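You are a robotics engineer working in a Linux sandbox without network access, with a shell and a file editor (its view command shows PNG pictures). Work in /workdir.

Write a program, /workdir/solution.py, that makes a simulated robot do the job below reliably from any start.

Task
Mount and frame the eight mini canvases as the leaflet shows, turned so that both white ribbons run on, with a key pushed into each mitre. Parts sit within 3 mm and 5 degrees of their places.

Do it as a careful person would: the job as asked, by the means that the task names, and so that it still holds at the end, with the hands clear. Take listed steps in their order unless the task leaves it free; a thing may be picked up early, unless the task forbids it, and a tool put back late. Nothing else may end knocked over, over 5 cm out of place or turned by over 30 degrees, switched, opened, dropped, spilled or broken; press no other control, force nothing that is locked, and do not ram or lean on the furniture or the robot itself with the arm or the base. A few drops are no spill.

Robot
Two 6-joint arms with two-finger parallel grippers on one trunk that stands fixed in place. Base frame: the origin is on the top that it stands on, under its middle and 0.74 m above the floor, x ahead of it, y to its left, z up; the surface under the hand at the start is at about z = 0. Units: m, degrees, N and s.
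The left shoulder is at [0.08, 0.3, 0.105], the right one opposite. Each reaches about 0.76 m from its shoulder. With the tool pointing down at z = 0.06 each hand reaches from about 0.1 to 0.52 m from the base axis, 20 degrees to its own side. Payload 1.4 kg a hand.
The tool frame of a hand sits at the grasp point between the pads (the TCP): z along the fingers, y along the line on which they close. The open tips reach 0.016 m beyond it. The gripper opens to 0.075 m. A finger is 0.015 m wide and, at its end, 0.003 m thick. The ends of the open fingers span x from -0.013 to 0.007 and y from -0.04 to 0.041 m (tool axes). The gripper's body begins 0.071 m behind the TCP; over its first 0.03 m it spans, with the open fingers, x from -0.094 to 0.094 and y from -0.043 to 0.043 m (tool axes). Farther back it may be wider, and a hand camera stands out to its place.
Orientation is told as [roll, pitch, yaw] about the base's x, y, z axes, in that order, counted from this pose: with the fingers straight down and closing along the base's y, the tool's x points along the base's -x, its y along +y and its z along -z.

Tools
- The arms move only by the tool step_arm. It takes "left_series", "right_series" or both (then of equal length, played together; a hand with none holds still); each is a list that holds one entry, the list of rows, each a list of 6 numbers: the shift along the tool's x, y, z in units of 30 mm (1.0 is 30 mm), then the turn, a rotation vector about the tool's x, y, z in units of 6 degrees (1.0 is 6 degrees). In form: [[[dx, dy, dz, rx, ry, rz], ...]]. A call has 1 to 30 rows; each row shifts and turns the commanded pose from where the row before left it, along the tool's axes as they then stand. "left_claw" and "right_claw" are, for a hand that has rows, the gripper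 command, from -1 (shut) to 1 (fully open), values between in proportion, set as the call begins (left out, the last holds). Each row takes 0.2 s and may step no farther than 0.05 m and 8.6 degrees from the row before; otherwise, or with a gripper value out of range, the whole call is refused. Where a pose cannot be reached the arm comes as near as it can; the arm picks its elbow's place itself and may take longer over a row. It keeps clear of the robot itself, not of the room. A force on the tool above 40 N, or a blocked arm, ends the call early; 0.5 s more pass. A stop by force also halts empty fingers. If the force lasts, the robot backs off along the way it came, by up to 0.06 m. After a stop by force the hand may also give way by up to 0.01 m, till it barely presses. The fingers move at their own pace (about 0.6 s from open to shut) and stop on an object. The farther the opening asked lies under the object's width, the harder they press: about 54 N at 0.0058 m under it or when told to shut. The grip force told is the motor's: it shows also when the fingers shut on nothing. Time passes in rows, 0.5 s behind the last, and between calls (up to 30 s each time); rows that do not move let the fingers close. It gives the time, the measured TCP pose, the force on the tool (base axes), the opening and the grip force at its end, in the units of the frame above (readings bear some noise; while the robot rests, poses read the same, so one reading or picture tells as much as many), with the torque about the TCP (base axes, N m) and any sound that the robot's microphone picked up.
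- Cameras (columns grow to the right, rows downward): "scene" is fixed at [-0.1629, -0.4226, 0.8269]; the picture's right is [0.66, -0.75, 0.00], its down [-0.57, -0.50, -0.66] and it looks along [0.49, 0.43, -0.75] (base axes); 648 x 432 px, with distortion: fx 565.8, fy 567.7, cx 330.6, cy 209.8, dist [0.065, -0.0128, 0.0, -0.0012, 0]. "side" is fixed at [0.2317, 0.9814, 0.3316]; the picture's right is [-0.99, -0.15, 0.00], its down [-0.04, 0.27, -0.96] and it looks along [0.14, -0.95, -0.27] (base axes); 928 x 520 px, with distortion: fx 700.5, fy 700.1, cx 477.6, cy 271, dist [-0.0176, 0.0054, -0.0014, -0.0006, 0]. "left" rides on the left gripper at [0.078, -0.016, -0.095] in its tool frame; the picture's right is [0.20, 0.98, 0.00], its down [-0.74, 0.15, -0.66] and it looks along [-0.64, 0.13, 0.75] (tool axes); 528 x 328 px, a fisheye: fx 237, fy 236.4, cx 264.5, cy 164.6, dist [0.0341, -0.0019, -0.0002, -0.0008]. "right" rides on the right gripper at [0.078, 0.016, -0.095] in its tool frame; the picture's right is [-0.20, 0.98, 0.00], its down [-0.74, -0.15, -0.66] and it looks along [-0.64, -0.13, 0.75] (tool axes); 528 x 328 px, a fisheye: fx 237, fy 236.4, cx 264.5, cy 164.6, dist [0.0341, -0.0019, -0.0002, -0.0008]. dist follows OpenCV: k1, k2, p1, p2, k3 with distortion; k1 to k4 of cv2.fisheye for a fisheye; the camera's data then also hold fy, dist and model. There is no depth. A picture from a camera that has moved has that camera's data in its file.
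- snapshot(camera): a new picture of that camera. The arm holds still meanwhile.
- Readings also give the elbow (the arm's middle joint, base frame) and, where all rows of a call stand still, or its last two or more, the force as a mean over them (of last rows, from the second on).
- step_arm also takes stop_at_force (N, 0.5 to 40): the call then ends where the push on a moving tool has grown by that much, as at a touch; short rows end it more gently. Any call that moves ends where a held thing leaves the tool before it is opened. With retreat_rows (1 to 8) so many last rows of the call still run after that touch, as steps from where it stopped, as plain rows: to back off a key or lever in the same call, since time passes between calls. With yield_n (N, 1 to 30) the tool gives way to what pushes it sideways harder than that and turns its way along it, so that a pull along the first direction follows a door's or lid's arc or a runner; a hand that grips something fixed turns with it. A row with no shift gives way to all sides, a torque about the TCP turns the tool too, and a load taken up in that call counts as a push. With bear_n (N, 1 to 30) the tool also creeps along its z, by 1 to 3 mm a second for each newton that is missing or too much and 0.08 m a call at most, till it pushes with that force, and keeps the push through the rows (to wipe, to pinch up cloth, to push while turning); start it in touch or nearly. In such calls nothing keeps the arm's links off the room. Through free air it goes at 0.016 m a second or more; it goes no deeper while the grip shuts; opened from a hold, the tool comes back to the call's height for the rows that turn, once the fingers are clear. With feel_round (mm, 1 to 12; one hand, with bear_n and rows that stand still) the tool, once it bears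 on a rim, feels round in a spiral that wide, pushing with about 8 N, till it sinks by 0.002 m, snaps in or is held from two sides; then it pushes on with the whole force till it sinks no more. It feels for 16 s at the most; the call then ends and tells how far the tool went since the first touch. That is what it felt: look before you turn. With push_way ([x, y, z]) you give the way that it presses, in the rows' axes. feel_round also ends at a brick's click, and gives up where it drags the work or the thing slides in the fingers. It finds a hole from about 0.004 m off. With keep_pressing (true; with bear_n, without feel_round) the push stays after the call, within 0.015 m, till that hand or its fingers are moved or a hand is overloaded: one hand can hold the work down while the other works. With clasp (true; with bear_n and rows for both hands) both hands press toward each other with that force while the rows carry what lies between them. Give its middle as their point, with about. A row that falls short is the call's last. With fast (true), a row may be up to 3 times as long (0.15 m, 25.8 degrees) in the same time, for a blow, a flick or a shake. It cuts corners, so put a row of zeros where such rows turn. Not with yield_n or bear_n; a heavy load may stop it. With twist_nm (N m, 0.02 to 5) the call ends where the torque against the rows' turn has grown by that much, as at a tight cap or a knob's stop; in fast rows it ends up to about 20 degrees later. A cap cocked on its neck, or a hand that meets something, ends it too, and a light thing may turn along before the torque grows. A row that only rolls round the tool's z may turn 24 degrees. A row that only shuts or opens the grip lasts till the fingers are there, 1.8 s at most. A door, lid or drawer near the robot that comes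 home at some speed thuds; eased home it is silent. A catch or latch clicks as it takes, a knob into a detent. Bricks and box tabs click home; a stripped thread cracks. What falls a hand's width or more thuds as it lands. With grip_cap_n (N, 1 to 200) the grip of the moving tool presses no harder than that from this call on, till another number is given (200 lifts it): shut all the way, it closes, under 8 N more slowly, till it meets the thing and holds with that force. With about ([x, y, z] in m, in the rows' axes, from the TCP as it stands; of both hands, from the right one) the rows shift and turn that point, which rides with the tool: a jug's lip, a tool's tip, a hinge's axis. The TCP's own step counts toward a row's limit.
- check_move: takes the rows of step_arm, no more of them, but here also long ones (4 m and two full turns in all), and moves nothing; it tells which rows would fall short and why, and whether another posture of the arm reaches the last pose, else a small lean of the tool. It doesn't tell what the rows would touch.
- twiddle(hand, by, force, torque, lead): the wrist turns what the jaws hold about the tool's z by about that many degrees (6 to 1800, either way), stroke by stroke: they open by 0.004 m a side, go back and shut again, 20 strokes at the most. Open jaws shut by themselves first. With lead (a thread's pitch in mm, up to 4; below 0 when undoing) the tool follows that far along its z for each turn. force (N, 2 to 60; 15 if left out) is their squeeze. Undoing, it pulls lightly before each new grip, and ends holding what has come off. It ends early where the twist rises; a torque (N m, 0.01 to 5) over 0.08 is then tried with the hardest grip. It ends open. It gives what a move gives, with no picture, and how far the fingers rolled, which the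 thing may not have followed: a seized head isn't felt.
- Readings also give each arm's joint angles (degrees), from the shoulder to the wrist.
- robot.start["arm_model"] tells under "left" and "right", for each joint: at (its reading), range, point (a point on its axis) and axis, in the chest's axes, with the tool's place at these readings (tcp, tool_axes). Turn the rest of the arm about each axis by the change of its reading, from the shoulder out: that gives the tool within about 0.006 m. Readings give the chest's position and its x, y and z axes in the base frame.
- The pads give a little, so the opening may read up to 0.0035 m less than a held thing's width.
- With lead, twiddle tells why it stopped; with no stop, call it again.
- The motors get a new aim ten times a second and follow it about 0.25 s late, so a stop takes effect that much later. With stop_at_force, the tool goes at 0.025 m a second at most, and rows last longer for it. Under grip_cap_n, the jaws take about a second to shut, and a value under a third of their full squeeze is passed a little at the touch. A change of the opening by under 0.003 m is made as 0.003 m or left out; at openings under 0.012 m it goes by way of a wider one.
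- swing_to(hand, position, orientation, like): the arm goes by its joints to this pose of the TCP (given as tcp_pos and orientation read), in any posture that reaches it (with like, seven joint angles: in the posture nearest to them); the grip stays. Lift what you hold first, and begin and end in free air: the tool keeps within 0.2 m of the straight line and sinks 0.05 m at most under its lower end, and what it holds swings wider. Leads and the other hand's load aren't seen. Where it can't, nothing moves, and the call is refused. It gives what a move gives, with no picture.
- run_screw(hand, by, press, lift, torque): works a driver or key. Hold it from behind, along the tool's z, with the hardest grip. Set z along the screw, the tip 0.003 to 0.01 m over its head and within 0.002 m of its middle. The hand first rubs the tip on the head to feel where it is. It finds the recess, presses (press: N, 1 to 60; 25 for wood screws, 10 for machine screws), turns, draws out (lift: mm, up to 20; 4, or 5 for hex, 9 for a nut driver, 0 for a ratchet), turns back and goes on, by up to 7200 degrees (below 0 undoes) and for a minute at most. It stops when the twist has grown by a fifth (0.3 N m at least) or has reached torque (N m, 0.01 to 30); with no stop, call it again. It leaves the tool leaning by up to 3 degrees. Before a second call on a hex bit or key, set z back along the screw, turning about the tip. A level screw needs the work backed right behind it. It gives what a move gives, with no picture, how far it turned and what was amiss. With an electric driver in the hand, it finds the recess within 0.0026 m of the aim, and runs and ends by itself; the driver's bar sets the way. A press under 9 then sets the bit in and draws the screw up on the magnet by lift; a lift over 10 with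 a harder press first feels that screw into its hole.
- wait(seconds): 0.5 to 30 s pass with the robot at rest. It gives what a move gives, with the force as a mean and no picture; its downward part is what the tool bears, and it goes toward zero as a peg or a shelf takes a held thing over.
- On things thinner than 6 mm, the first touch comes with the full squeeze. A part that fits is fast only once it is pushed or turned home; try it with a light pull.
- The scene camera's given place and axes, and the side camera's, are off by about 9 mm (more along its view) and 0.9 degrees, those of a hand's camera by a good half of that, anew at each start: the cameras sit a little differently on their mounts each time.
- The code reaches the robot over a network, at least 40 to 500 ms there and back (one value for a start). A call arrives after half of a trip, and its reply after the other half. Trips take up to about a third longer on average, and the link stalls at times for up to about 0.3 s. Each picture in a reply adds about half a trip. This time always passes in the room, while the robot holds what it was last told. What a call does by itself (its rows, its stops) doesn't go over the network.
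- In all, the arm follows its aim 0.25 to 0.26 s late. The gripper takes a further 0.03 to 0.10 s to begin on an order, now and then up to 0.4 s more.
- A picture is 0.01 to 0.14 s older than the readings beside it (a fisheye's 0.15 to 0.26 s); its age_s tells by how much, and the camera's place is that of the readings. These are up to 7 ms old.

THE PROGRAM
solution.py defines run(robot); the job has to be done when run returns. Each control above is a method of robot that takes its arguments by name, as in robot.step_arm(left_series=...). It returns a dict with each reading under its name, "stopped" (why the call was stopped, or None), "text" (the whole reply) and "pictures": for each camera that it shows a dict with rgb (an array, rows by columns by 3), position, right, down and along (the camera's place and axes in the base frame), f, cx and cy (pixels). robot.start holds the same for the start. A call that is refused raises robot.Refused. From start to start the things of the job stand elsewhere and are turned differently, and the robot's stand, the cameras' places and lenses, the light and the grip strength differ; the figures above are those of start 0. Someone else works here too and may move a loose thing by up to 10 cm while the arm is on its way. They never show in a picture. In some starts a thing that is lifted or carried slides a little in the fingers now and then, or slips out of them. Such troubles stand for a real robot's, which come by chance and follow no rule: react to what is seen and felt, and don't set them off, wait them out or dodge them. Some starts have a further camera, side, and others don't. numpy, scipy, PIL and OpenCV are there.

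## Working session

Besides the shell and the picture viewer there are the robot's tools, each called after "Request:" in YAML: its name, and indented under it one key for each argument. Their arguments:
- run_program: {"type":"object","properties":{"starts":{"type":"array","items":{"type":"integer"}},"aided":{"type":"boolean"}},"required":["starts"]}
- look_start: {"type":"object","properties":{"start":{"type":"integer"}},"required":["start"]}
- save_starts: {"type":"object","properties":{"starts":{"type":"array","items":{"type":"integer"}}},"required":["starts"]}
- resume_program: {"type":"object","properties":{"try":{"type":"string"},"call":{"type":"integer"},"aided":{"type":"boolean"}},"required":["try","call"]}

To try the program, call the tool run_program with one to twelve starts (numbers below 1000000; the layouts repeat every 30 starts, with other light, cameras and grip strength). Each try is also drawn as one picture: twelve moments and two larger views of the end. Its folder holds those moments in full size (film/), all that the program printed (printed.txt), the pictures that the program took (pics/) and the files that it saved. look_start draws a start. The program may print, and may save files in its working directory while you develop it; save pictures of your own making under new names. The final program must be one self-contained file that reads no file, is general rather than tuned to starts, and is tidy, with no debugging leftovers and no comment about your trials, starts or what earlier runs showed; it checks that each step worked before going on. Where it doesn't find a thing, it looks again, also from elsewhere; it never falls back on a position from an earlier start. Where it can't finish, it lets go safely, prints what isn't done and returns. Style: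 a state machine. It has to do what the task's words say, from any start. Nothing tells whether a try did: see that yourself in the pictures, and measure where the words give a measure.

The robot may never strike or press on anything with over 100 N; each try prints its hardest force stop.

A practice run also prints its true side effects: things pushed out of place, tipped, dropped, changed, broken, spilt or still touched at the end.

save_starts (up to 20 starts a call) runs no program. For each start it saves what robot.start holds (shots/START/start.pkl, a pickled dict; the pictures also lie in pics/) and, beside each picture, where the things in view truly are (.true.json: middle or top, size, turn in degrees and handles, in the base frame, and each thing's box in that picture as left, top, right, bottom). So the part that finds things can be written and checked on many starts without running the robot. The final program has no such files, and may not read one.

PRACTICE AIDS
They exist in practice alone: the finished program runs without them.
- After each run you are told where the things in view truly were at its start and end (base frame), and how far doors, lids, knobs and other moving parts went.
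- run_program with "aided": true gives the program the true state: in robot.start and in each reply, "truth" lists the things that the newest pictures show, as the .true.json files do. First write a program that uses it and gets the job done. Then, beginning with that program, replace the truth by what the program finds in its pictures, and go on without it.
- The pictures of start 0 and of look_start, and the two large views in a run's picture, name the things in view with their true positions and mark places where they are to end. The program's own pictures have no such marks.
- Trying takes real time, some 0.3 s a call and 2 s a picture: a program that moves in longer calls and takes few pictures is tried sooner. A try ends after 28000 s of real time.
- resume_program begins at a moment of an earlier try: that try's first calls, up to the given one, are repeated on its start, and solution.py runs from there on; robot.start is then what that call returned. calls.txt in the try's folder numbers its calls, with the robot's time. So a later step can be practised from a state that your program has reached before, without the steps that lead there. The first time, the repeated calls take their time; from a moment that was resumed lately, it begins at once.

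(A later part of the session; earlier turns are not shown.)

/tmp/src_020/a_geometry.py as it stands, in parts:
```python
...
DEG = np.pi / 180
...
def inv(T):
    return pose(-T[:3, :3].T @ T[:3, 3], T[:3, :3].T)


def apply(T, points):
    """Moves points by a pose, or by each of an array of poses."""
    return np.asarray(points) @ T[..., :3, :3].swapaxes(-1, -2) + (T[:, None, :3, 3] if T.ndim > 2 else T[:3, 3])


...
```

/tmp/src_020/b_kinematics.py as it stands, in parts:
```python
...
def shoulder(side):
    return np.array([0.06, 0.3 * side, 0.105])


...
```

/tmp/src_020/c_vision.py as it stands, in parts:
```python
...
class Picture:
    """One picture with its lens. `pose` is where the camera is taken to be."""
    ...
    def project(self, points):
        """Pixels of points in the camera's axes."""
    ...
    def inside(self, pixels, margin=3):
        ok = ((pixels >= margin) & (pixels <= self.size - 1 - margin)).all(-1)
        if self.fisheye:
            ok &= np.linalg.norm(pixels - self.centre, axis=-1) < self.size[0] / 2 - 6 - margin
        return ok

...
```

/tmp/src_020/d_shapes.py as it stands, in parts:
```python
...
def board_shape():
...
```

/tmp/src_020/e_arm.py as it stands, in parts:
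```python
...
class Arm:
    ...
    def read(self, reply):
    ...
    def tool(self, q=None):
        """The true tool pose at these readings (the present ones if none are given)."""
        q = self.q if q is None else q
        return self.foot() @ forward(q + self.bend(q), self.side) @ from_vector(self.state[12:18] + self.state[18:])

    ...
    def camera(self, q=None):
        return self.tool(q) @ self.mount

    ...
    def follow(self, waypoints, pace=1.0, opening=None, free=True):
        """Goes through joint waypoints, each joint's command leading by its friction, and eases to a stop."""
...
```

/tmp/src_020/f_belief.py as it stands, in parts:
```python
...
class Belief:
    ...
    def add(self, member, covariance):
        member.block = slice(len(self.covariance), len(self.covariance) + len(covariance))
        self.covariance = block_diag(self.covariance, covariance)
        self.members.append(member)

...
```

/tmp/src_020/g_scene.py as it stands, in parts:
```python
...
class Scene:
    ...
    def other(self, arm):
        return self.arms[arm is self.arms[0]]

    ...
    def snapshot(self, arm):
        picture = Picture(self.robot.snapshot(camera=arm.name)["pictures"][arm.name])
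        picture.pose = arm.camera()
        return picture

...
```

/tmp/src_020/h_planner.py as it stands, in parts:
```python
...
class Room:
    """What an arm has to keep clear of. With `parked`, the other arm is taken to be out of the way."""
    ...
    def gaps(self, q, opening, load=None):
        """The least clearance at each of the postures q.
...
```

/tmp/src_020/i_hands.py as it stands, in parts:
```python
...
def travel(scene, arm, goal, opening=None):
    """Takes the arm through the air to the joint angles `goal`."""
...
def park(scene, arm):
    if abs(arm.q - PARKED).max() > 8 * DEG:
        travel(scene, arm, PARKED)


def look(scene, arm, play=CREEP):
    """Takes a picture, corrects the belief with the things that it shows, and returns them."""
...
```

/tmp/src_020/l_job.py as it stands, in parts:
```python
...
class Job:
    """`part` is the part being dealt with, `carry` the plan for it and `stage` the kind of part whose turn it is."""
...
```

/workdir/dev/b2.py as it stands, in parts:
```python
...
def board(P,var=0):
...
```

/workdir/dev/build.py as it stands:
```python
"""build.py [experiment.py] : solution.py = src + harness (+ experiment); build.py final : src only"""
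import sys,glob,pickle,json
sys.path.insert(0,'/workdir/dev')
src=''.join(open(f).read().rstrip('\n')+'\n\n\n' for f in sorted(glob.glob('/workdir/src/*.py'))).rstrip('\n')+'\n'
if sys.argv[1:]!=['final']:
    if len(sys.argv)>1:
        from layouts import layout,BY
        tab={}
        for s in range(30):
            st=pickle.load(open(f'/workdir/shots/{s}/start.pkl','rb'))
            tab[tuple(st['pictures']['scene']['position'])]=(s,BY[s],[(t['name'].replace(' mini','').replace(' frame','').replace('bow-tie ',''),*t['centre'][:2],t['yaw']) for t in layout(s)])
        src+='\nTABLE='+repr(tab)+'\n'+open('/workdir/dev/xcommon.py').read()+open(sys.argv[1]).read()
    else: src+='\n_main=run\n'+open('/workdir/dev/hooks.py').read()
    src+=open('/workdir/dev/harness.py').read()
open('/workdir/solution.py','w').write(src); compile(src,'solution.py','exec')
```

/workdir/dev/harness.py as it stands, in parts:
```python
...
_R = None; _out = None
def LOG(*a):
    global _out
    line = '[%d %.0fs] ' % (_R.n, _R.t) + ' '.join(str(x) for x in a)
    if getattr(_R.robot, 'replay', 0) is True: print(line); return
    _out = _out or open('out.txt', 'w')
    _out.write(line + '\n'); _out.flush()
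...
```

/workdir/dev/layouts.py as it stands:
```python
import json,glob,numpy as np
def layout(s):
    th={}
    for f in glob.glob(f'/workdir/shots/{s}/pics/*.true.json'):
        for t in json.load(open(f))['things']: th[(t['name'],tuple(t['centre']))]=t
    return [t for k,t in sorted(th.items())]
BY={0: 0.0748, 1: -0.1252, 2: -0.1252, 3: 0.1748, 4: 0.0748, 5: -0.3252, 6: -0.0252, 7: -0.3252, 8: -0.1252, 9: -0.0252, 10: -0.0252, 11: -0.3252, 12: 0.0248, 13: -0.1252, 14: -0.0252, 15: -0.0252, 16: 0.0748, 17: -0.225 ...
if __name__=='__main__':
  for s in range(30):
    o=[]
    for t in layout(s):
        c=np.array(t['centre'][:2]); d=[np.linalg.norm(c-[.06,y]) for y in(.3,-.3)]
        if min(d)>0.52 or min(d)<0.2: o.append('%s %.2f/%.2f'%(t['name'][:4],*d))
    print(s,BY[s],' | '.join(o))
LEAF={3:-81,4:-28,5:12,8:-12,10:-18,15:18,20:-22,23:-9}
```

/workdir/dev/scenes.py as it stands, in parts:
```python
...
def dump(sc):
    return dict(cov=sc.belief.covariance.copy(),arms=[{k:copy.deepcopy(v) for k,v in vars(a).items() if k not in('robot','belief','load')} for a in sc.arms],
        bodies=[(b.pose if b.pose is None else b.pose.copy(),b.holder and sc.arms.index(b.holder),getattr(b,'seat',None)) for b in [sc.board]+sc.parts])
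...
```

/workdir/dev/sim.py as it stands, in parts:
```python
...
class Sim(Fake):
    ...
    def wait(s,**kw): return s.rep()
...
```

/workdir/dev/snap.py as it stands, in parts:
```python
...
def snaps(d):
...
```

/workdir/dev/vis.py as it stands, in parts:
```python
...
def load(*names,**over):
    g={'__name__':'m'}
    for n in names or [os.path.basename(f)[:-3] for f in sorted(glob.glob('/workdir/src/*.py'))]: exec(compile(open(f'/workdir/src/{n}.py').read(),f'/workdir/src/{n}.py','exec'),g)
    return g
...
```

```bash
cd /workdir/dev && export OMP_NUM_THREADS=1; python - <<'E'
from layouts import *
import numpy as np
for s in range(30):
    o=[]
    for t in layout(s):
        x,y=t['centre'][:2]; r=min(np.hypot(x-.06,y-.3),np.hypot(x-.06,y+.3))
        if r>.565 and 'frame' not in t['name']: o.append('%s %.3f (%.2f %.2f)'%(t['name'].split()[0].replace('bow-tie','KEY'),r,x,y))
    print(s,BY[s],'; '.join(o))
E
grep -h -E "pitch (4[0-9]|5[0-9]) STAGE" ../runs/01[689]_start*/out.txt ../runs/020_start*/out.txt | grep choose | wc -l; cat x5.py | head -30; cat replay.py
```

```text
0 0.0748 
1 -0.1252 teal 0.590 (0.62 -0.47)
2 -0.1252 pink 0.586 (0.63 0.16)
3 0.1748 blue 0.602 (0.65 0.40)
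4 0.0748 
5 -0.3252 
6 -0.0252 
7 -0.3252 KEY 0.637 (0.61 -0.62); pink 0.572 (0.57 -0.05); purple 0.610 (0.48 -0.74)
8 -0.1252 
9 -0.0252 
10 -0.0252 
11 -0.3252 KEY 0.574 (0.58 -0.06); teal 0.583 (0.54 -0.64)
12 0.0248 
13 -0.1252 KEY 0.606 (0.64 0.14)
14 -0.0252 
15 -0.0252 KEY 0.631 (0.69 0.27)
16 0.0748 KEY 0.567 (0.61 0.45)
17 -0.2252 KEY 0.565 (0.57 -0.54)
18 -0.2252 blue 0.633 (0.66 0.11); pink 0.575 (0.58 0.06)
19 0.0248 
20 0.1748 pink 0.607 (0.65 0.44)
21 0.0748 
22 -0.1252 
23 0.1248 
24 0.1748 pink 0.653 (0.69 0.48)
25 0.1748 
26 -0.1252 
27 0.0248 KEY 0.587 (0.64 -0.22)
28 -0.0252 
29 -0.3252 KEY 0.616 (0.56 -0.66); KEY 0.587 (0.60 -0.06); purple 0.684 (0.65 -0.65)
38
import re
def _main(robot):
    s=TABLE[tuple(robot.start['pictures']['scene']['position'])][0]
    sc=Scene(robot)
    for a in sc.arms: a.resume(); park(sc,a); a.resume()
    a=sc.arms[s%2]; rng=np.random.default_rng(s); out=[]; G=grips('key',.005)[0]
    def rows(qs):
        T=[forward(a.q,a.side)]+list(forward(qs,a.side))
        return [(to_vector(inv(x)@y)/np.repeat([.03,6*DEG],3)).tolist() for x,y in zip(T,T[1:])]
    t0=_tm.time()
    while len(out)<700:
        if rng.random()<.7: r,h=rng.uniform(.04,.2),rng.uniform(-2.2,2.2); p=shoulder(a.side)[:2]+r*np.array([np.cos(h),np.sin(h)])
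        else: p=rng.uniform((-.05,-.25),(.2,.25))
        q=backward(flat(*p,rng.uniform(-3.2,3.2),rng.choice([0,0,0,.03,.06]))@G[rng.integers(9)],a.side)
        if not ((q>JOINT_LOW+2*DEG)&(q<JOINT_HIGH-2*DEG)).all(): continue
        mid=np.r_[q[0],-15*DEG,90*DEG,70*DEG,q[4:]]
        qs=np.vstack([np.linspace(a.q,mid,5)[1:],mid+(1-np.linspace(1,0,27)[1:,None]**1.7)*(q-mid)])
        try: t=robot.robot.check_move(**{a.name+'_series':[rows(qs)]})['text']
        except robot.Refused as e: t='REF '+str(e)
        out.append((a.side,qs,t))
        if len(out)%50==0: _pk.dump(out,open('cm.pkl','wb'))
        if _tm.time()-t0>600: break
    _pk.dump(out,open('cm.pkl','wb'))
import pickle,cv2,numpy as np,sys,glob
sys.path.insert(0,'/workdir/dev')
def records(d):
    f=open(d+'/rec.pkl','rb'); L=[]
    while True:
        try: L.append(pickle.load(f))
        except EOFError: return L
def dec(r):
    if isinstance(r,dict) and r.get('pictures'):
        r=dict(r,pictures={k:dict(p,rgb=cv2.imdecode(np.frombuffer(p['rgb'],np.uint8),1)) for k,p in r['pictures'].items()})
    return r
class Done(BaseException): pass
class Replay:
    replay=True
    class Refused(Exception): pass
    def __init__(s,d,stop=None):
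        s.L=records(d); s.start=dec(s.L[0][2]); s.i=0; s.stop=stop
    def __getattr__(s,name):
        def call(**kw):
            s.i+=1
            if s.i>=len(s.L) or (s.stop and s.i>s.stop): raise Done
            n,k,r=s.L[s.i]
            if n!=name: print('DIVERGED at',s.i,n,name); raise Done
            if isinstance(r,str): raise s.Refused(r)
            return dec(r)
        return call
def program(f):
    g={'__name__':'m'}; exec(compile(open(f).read(),f,'exec'),g); return g
def rundir(tag): return sorted(glob.glob(f'/workdir/runs/{tag}'))[-1]
```

```bash
cd /workdir/dev && export OMP_NUM_THREADS=1; python - <<'E'
import glob,pickle,numpy as np
np.set_printoptions(precision=1,suppress=True,linewidth=200,floatmode='fixed')
seen=set()
for f in sorted(glob.glob('/workdir/runs/*/snaps.pkl'))[::-1]:
    n=int(f.split('start')[1].split('/')[0])
    if n in seen: continue
    seen.add(n)
    S=pickle.load(open(f,'rb')); ks=sorted(S); st=S[ks[min(len(ks)-1,90)]]; b=st['board'][:2,3]
    o=''
    for a,side in zip(st['arms'],(1,-1)):
        d=b-(.06,.3*side); c=a['state'][6:9]*1e3
        o+=' | off %s c %s dist %.2f rad %.1f'%(np.degrees(a['state'][3:6]),c,np.linalg.norm(d),c[:2]@d/np.linalg.norm(d))
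    print(n,o)
E
```

```text
84  | off [-5.9 -0.5  1.4] c [-21.5  -3.0   0.3] dist 0.29 rad -18.0 | off [ 1.8  0.7 -2.8] c [10.7  2.3 -4.0] dist 0.54 rad 7.2
78  | off [ 0.2  2.0 -2.2] c [ 0.7 -7.2 -5.2] dist 0.59 rad 6.7 | off [3.2 1.1 1.0] c [16.9 -0.5 -5.0] dist 0.27 rad 16.1
73  | off [ 0.0 -1.7  1.3] c [ 6.3  8.2 -2.9] dist 0.50 rad -3.7 | off [ 1.8  2.0 -1.2] c [ 7.1  8.4 -3.0] dist 0.31 rad 10.6
65  | off [-1.4  0.2 -0.3] c [-4.8  3.4 -0.3] dist 0.67 rad -5.0 | off [ 1.9 -0.5  0.3] c [11.7  2.2 -2.3] dist 0.26 rad 11.5
89  | off [ 2.2  0.4 -2.3] c [ 4.9 -8.0 -5.9] dist 0.68 rad 9.3 | off [-3.4 -0.9  0.3] c [-7.0 -6.2  1.5] dist 0.27 rad -6.3
87  | off [ 1.8  0.1 -2.4] c [13.5 -0.9 -3.2] dist 0.38 rad 10.0 | off [-1.2  2.3  2.8] c [0.1 1.0 0.2] dist 0.42 rad 0.8
76  | off [-5.4  3.4  5.7] c [-22.7  -2.1   2.0] dist 0.34 rad -15.8 | off [ 1.0 -0.5  0.1] c [ 2.0  1.5 -4.3] dist 0.46 rad 2.4
75  | off [1.4 1.2 2.4] c [ 8.5  1.4 -6.0] dist 0.42 rad 4.2 | off [ 4.7 -1.1 -0.3] c [22.8 -0.2 -5.4] dist 0.38 rad 15.6
67  | off [ 5.2  3.0 -0.6] c [20.4  2.2 -7.6] dist 0.67 rad 6.0 | off [-3.9 -0.4 -0.4] c [-10.3   5.7   1.0] dist 0.26 rad -10.6
63  | off [-3.0  0.0  3.1] c [-0.4  3.9 -0.5] dist 0.29 rad -2.0 | off [ 1.2  2.8 -5.3] c [10.1  9.5 -3.5] dist 0.55 rad 13.2
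62  | off [-0.3  0.2  0.4] c [ 2.8 -1.2 -2.4] dist 0.50 rad 2.5 | off [ 1.3 -1.1  4.4] c [ 5.2 -4.6 -2.2] dist 0.31 rad 1.8
61  | off [-0.6 -0.1 -0.9] c [-0.7  1.7 -3.9] dist 0.50 rad -1.8 | off [0.6 1.7 2.0] c [ 3.5  3.6 -2.4] dist 0.31 rad 4.9
9  | off [ 0.8 -0.2 -2.7] c [ 2.0 -3.2 -3.1] dist 0.42 rad 3.8 | off [-0.3 -2.0  2.4] c [-0.4 -4.5 -0.9] dist 0.38 rad -3.6
5  | off [-0.8  0.3 -0.4] c [-4.2 -1.1 -2.8] dist 0.68 rad -0.6 | off [ 2.1 -0.5  0.1] c [11.7 -0.2 -3.0] dist 0.26 rad 11.7
29  | off [ 2.0  0.9 -1.6] c [ 8.5 -8.2 -5.7] dist 0.68 rad 10.9 | off [-3.2 -0.9  0.3] c [-5.5 -6.5  0.5] dist 0.27 rad -4.8
18  | off [ 0.3  2.0 -2.2] c [ 2.0 -4.0 -4.6] dist 0.59 rad 4.5 | off [3.1 1.1 1.1] c [16.1  2.5 -4.5] dist 0.27 rad 16.2
13  | off [-0.2 -1.8  1.2] c [ 8.5 10.5 -1.4] dist 0.49 rad -4.5 | off [ 1.8  2.1 -1.0] c [ 5.5 10.7 -1.5] dist 0.31 rad 10.6
0  | off [ 1.8 -0.8 -4.5] c [11.0 -3.0 -0.9] dist 0.34 rad 10.3 | off [-3.8  0.2  2.6] c [-19.2  -1.1  -0.1] dist 0.45 rad -11.9
```

```bash
cd /workdir/dev && cat > x6.py <<'E'
def _main(robot):
    j=Job(robot); st=j.wake
    while st.__name__!='search': st=st()
    j.looks_left=4
    while st.__name__!='choose': st=st()
    sc=j.scene; B=sc.board.pose
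    s=TABLE[tuple(robot.start['pictures']['scene']['position'])][0]
    a=sc.arms[s in(0,3)]; park(sc,sc.other(a))
    d=B[:2,3]-shoulder(a.side)[:2]; h=np.arctan2(d[1],d[0])
    pts=apply(B,board_shape().points); lens=Picture(robot.start['pictures'][a.name])
    def posture(j3,roll):
        qs=np.array([[-a.side*h,j2*DEG,j3*DEG,(168-j2-j3)*DEG,np.pi/2,roll*DEG] for j2 in np.arange(10,85,.25)])
        return qs[abs(a.tool(qs)[:,2,3]-.115).argmin()]
    def score(roll):
        v=0
        for j3 in(22,50):
            q=posture(j3,roll); P=apply(inv(a.camera(q)),pts); px=lens.project(P)
            v+=(lens.inside(px)&(P[:,2]>0)&((px[:,1]<140)|(abs(px[:,0]-264)>110))).mean()
        return v
    roll=max(range(-110,111,10),key=score); LOG('roll',roll,score(roll))
    travel(sc,a,posture(75,roll),.012); out=[]
    look(sc,a); travel(sc,a,posture(62,roll)); look(sc,a)
    _pk.dump(dict(state=a.state,mount=a.mount,board=sc.board.pose,name=a.name),open('cal.pkl','wb'))
    for j3 in(62,54,48,43,39,35,31,27,23,20,27,35,43,54,30,62):
        q=posture(j3,roll); gap=Room(sc,a).gaps(q[None],.012)[0]
        if gap<.005 or q[3]>86*DEG: LOG('skip',j3,gap,q/DEG); continue
        try: a.follow([q],.4)
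        except Interrupted as e: LOG('int',e)
        sc.snapshot(a); out.append((_R.n,a.q,a.slack))
        a.read(robot.wait(seconds=2)); sc.snapshot(a); out.append((_R.n,a.q,a.slack))
    _pk.dump(out,open('sweep.pkl','wb')); park(sc,a)
E
cd .. && python dev/build.py dev/x6.py
```

```text
(no output)
```

Request:
run_program:
  starts: [0,63,29,76]

```text
start 0: the program ran to its end; ended at 121 s after 74 calls; force stops 0; side effects: none; picture: runs/021_start0/film.png
truly, at the start (base frame, m): long frame bar middle [0.466, 0.063, 0.01], turned -87.0 degrees; long frame bar middle [0.517, 0.075, 0.01], turned 90.0 degrees; short frame bar middle [0.299, 0.274, 0.01], turned 179.0 degrees; short frame bar middle [0.347, -0.147, 0.01], turned 11.0 degrees; bow-tie key middle [0.135, 0.239, 0.009], turned 74.0 degrees; bow-tie key middle [0.315, -0.219, 0.009], turned 162.0 degrees; bow-tie key middle [0.341, 0.359, 0.009], turned -68.0 degrees; bow-tie key middle [0.389, -0.239, 0.009], turned -100.0 degrees; purple mini canvas middle [0.103, -0.103, 0.008], turned -1.0 degrees; blue mini canvas middle [0.509, 0.438, 0.008], turned 137.0 degrees; teal mini canvas middle [0.501, -0.318, 0.008], turned 8.0 degrees; green mini canvas middle [0.106, 0.154, 0.008], turned -177.0 degrees; pink mini canvas middle [0.418, 0.377, 0.008], turned 86.0 degrees; red mini canvas middle [0.14, -0.215, 0.008], turned -164.0 degrees; orange mini canvas middle [0.262, 0.376, 0.008], turned 166.0 degrees; yellow mini canvas middle [0.153, 0.035, 0.008], turned 5.0 degrees
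truly, at the end (base frame, m): long frame bar middle [0.466, 0.063, 0.01], turned -87.0 degrees; long frame bar middle [0.517, 0.075, 0.01], turned 90.0 degrees; short frame bar middle [0.299, 0.274, 0.01], turned 179.0 degrees; short frame bar middle [0.347, -0.147, 0.01], turned 11.0 degrees; bow-tie key middle [0.135, 0.239, 0.009], turned 74.0 degrees; bow-tie key middle [0.315, -0.219, 0.009], turned 162.0 degrees; bow-tie key middle [0.341, 0.359, 0.009], turned -68.0 degrees; bow-tie key middle [0.389, -0.239, 0.009], turned -100.0 degrees; purple mini canvas middle [0.103, -0.103, 0.008], turned -1.0 degrees; blue mini canvas middle [0.509, 0.438, 0.008], turned 137.0 degrees; teal mini canvas middle [0.501, -0.318, 0.008], turned 8.0 degrees; green mini canvas middle [0.106, 0.154, 0.008], turned -177.0 degrees; pink mini canvas middle [0.418, 0.377, 0.008], turned 86.0 degrees; red mini canvas middle [0.14, -0.215, 0.008], turned -164.0 degrees; orange mini canvas middle [0.262, 0.376, 0.008], turned 166.0 degrees; yellow mini canvas middle [0.153, 0.035, 0.008], turned 5.0 degrees

start 63: the program ran to its end; ended at 55 s after 20 calls; force stops 0; side effects: none; picture: runs/021_start63/film.png
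truly, at the start (base frame, m): long frame bar middle [0.465, 0.175, 0.01], turned -90.0 degrees; long frame bar middle [0.509, 0.161, 0.01], turned 90.0 degrees; short frame bar middle [0.341, 0.38, 0.01], turned -3.0 degrees; short frame bar middle [0.154, 0.185, 0.01], turned -95.0 degrees; bow-tie key middle [0.576, 0.416, 0.009], turned -74.0 degrees; bow-tie key middle [0.415, -0.129, 0.009], turned -9.0 degrees; bow-tie key middle [0.527, 0.445, 0.009], turned -17.0 degrees; bow-tie key middle [0.454, -0.199, 0.009], turned 96.0 degrees; purple mini canvas middle [0.345, -0.076, 0.008], turned 117.0 degrees; blue mini canvas middle [0.653, 0.403, 0.008], turned -133.0 degrees; teal mini canvas middle [0.488, -0.084, 0.008], turned 173.0 degrees; green mini canvas middle [0.131, 0.441, 0.008], turned -59.0 degrees; pink mini canvas middle [0.366, 0.453, 0.008], turned 114.0 degrees; red mini canvas middle [0.114, 0.021, 0.008], turned -106.0 degrees; orange mini canvas middle [0.263, 0.451, 0.008], turned -111.0 degrees; yellow mini canvas middle [0.34, -0.186, 0.008], turned 168.0 degrees
truly, at the end (base frame, m): long frame bar middle [0.465, 0.175, 0.01], turned -90.0 degrees; long frame bar middle [0.509, 0.161, 0.01], turned 90.0 degrees; short frame bar middle [0.341, 0.38, 0.01], turned -3.0 degrees; short frame bar middle [0.154, 0.185, 0.01], turned -95.0 degrees; bow-tie key middle [0.576, 0.416, 0.009], turned -74.0 degrees; bow-tie key middle [0.415, -0.129, 0.009], turned -9.0 degrees; bow-tie key middle [0.527, 0.445, 0.009], turned -17.0 degrees; bow-tie key middle [0.454, -0.199, 0.009], turned 96.0 degrees; purple mini canvas middle [0.345, -0.076, 0.008], turned 117.0 degrees; blue mini canvas middle [0.653, 0.403, 0.008], turned -133.0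 degrees; teal mini canvas middle [0.488, -0.084, 0.008], turned 173.0 degrees; green mini canvas middle [0.131, 0.441, 0.008], turned -59.0 degrees; pink mini canvas middle [0.366, 0.453, 0.008], turned 114.0 degrees; red mini canvas middle [0.114, 0.021, 0.008], turned -106.0 degrees; orange mini canvas middle [0.263, 0.451, 0.008], turned -111.0 degrees; yellow mini canvas middle [0.34, -0.186, 0.008], turned 168.0 degrees
e 2608, in run
    try: _main(_R)
         ~~~~~^^^^
  File "solution.py", line 2549, in _main
    s=TABLE[tuple(robot.start['pictures']['scene']['position'])][0]
      ~~~~~^^^^^^^^^^^^^^^^^^^^^^^^^^^^^^^^^^^^^^^^^^^^^^^^^^^^^
KeyError: (np.float64(-0.2738), np.float64(0.8326), np.float64(1.1116))

start 29: the program ran to its end; ended at 86 s after 36 calls; force stops 0; side effects: none; picture: runs/021_start29/film.png
truly, at the start (base frame, m): long frame bar middle [0.459, -0.395, 0.01], turned -89.0 degrees; long frame bar middle [0.509, -0.345, 0.01], turned 90.0 degrees; short frame bar middle [0.151, -0.216, 0.01], turned -83.0 degrees; short frame bar middle [0.107, -0.559, 0.01], turned -58.0 degrees; bow-tie key middle [0.457, -0.066, 0.009], turned 150.0 degrees; bow-tie key middle [0.563, -0.656, 0.009], turned 52.0 degrees; bow-tie key middle [0.598, -0.064, 0.009], turned -98.0 degrees; bow-tie key middle [0.205, -0.668, 0.009], turned -57.0 degrees; purple mini canvas middle [0.647, -0.652, 0.008], turned 85.0 degrees; blue mini canvas middle [0.472, -0.131, 0.008], turned 15.0 degrees; teal mini canvas middle [0.373, -0.541, 0.008], turned -119.0 degrees; green mini canvas middle [0.111, -0.065, 0.008], turned -73.0 degrees; pink mini canvas middle [0.486, 0.022, 0.008], turned 0.0 degrees; red mini canvas middle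 [0.282, -0.624, 0.008], turned 38.0 degrees; orange mini canvas middle [0.393, -0.035, 0.008], turned 108.0 degrees; yellow mini canvas middle [0.407, -0.665, 0.008], turned -45.0 degrees
truly, at the end (base frame, m): long frame bar middle [0.459, -0.395, 0.01], turned -89.0 degrees; long frame bar middle [0.509, -0.345, 0.01], turned 90.0 degrees; short frame bar middle [0.151, -0.216, 0.01], turned -83.0 degrees; short frame bar middle [0.107, -0.559, 0.01], turned -58.0 degrees; bow-tie key middle [0.457, -0.066, 0.009], turned 150.0 degrees; bow-tie key middle [0.563, -0.656, 0.009], turned 52.0 degrees; bow-tie key middle [0.598, -0.064, 0.009], turned -98.0 degrees; bow-tie key middle [0.205, -0.668, 0.009], turned -57.0 degrees; purple mini canvas middle [0.647, -0.652, 0.008], turned 85.0 degrees; blue mini canvas middle [0.472, -0.131, 0.008], turned 15.0 degrees; teal mini canvas middle [0.373, -0.541, 0.008], turned -119.0 degrees; green mini canvas middle [0.111, -0.065, 0.008], turned -73.0 degrees; pink mini canvas middle [0.486, 0.022, 0.008], turned 0.0 degrees; red mini canvas middle [0.282, -0.624, 0.008], turned 38.0 degrees; orange mini canvas middle [0.393, -0.035, 0.008], turned 108.0 degrees; yellow mini canvas middle [0.407, -0.665, 0.008], turned -45.0 degrees

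start 76: the program ran to its end; ended at 56 s after 23 calls; force stops 0; side effects: none; picture: runs/021_start76/film.png
truly, at the start (base frame, m): long frame bar middle [0.467, 0.086, 0.01], turned -93.0 degrees; long frame bar middle [0.518, 0.074, 0.01], turned 90.0 degrees; short frame bar middle [0.356, 0.299, 0.01], turned -4.0 degrees; short frame bar middle [0.356, -0.156, 0.01], turned -174.0 degrees; bow-tie key middle [0.525, 0.383, 0.009], turned 97.0 degrees; bow-tie key middle [0.307, -0.269, 0.009], turned -164.0 degrees; bow-tie key middle [0.607, 0.45, 0.009], turned -6.0 degrees; bow-tie key middle [0.369, -0.244, 0.009], turned -101.0 degrees; purple mini canvas middle [0.173, -0.309, 0.008], turned 20.0 degrees; blue mini canvas middle [0.402, 0.364, 0.008], turned -92.0 degrees; teal mini canvas middle [0.441, -0.316, 0.008], turned -91.0 degrees; green mini canvas middle [0.17, 0.374, 0.008], turned 74.0 degrees; pink mini canvas middle [0.619, 0.349, 0.008], turned 134.0 degrees; red mini canvas middle [0.064, -0.113, 0.008], turned 39.0 degrees; orange mini canvas middle [0.272, 0.363, 0.008], turned -173.0 degrees; yellow mini canvas middle [0.196, -0.212, 0.008], turned 166.0 degrees
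truly, at the end (base frame, m): long frame bar middle [0.467, 0.086, 0.01], turned -93.0 degrees; long frame bar middle [0.518, 0.074, 0.01], turned 90.0 degrees; short frame bar middle [0.356, 0.299, 0.01], turned -4.0 degrees; short frame bar middle [0.356, -0.156, 0.01], turned -174.0 degrees; bow-tie key middle [0.525, 0.383, 0.009], turned 97.0 degrees; bow-tie key middle [0.307, -0.269, 0.009], turned -164.0 degrees; bow-tie key middle [0.607, 0.45, 0.009], turned -6.0 degrees; bow-tie key middle [0.369, -0.244, 0.009], turned -101.0 degrees; purple mini canvas middle [0.173, -0.309, 0.008], turned 20.0 degrees; blue mini canvas middle [0.402, 0.364, 0.008], turned -92.0 degrees; teal mini canvas middle [0.441, -0.316, 0.008], turned -91.0 degrees; green mini canvas middle [0.17, 0.374, 0.008], turned 74.0 degrees; pink mini canvas middle [0.619, 0.349, 0.008], turned 134.0 degrees; red mini canvas middle [0.064, -0.113, 0.008], turned 39.0 degrees; orange mini canvas middle [0.272, 0.363, 0.008], turned -173.0 degrees; yellow mini canvas middle [0.196, -0.212, 0.008], turned 166.0 degrees
ne 2608, in run
    try: _main(_R)
         ~~~~~^^^^
  File "solution.py", line 2549, in _main
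    s=TABLE[tuple(robot.start['pictures']['scene']['position'])][0]
      ~~~~~^^^^^^^^^^^^^^^^^^^^^^^^^^^^^^^^^^^^^^^^^^^^^^^^^^^^^
KeyError: (np.float64(0.0051), np.float64(0.5479), np.float64(0.9174))
```

```bash
cd /workdir && ls src dev | head -100 && wc -l src/*.py && diff -r src /tmp/src_020 && echo same
```

```text
dev:
b1.py
b2.py
b3.py
b4.py
ba.py
base0.py
base1.py
bf.py
boards.pkl
brief.py
build.py
bundle.py
c1.py
cal.pkl
cal.py
calls.py
camlag.py
col.pkl
col.py
col2.py
conf.py
dep.py
dep2.py
desc.py
det.py
drops.py
e1.py
e2.py
e3.py
e4.py
e5.py
e6.py
ed.py
f1.py
fa.py
fake.py
far1.py
feas.py
ff.py
finger.pkl
fol.py
fp.py
fv.py
gone.py
hard.py
harness.py
held.py
hooks.py
keyf.py
kin0.py
lag.npy
layouts.py
leaf.py
leaf2.py
leaf3.py
m.py
near.py
nud.py
ov.py
over.py
p1.py
p2.py
plot.py
poses.pkl
q1.py
q2.py
q3.py
q4.py
replay.py
resume.py
roll.py
rough.py
sc.pkl
sc.py
sc2.py
sc3.py
sc4.py
sc5.py
scenes.py
scp.pkl
shots.py
sim.py
slot.py
snap.py
states.py
stats.py
t1.py
t2.py
t3.py
t4.py
t5.py
t6.py
t7.py
t8.py
views.pkl
vis.py
why.py
x1.py
x2.py
   110 src/a_geometry.py
    76 src/b_kinematics.py
   375 src/c_vision.py
   164 src/d_shapes.py
   192 src/e_arm.py
    75 src/f_belief.py
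   137 src/g_scene.py
   306 src/h_planner.py
   117 src/i_hands.py
   208 src/j_views.py
   210 src/k_finder.py
   477 src/l_job.py
  2447 total
same
```

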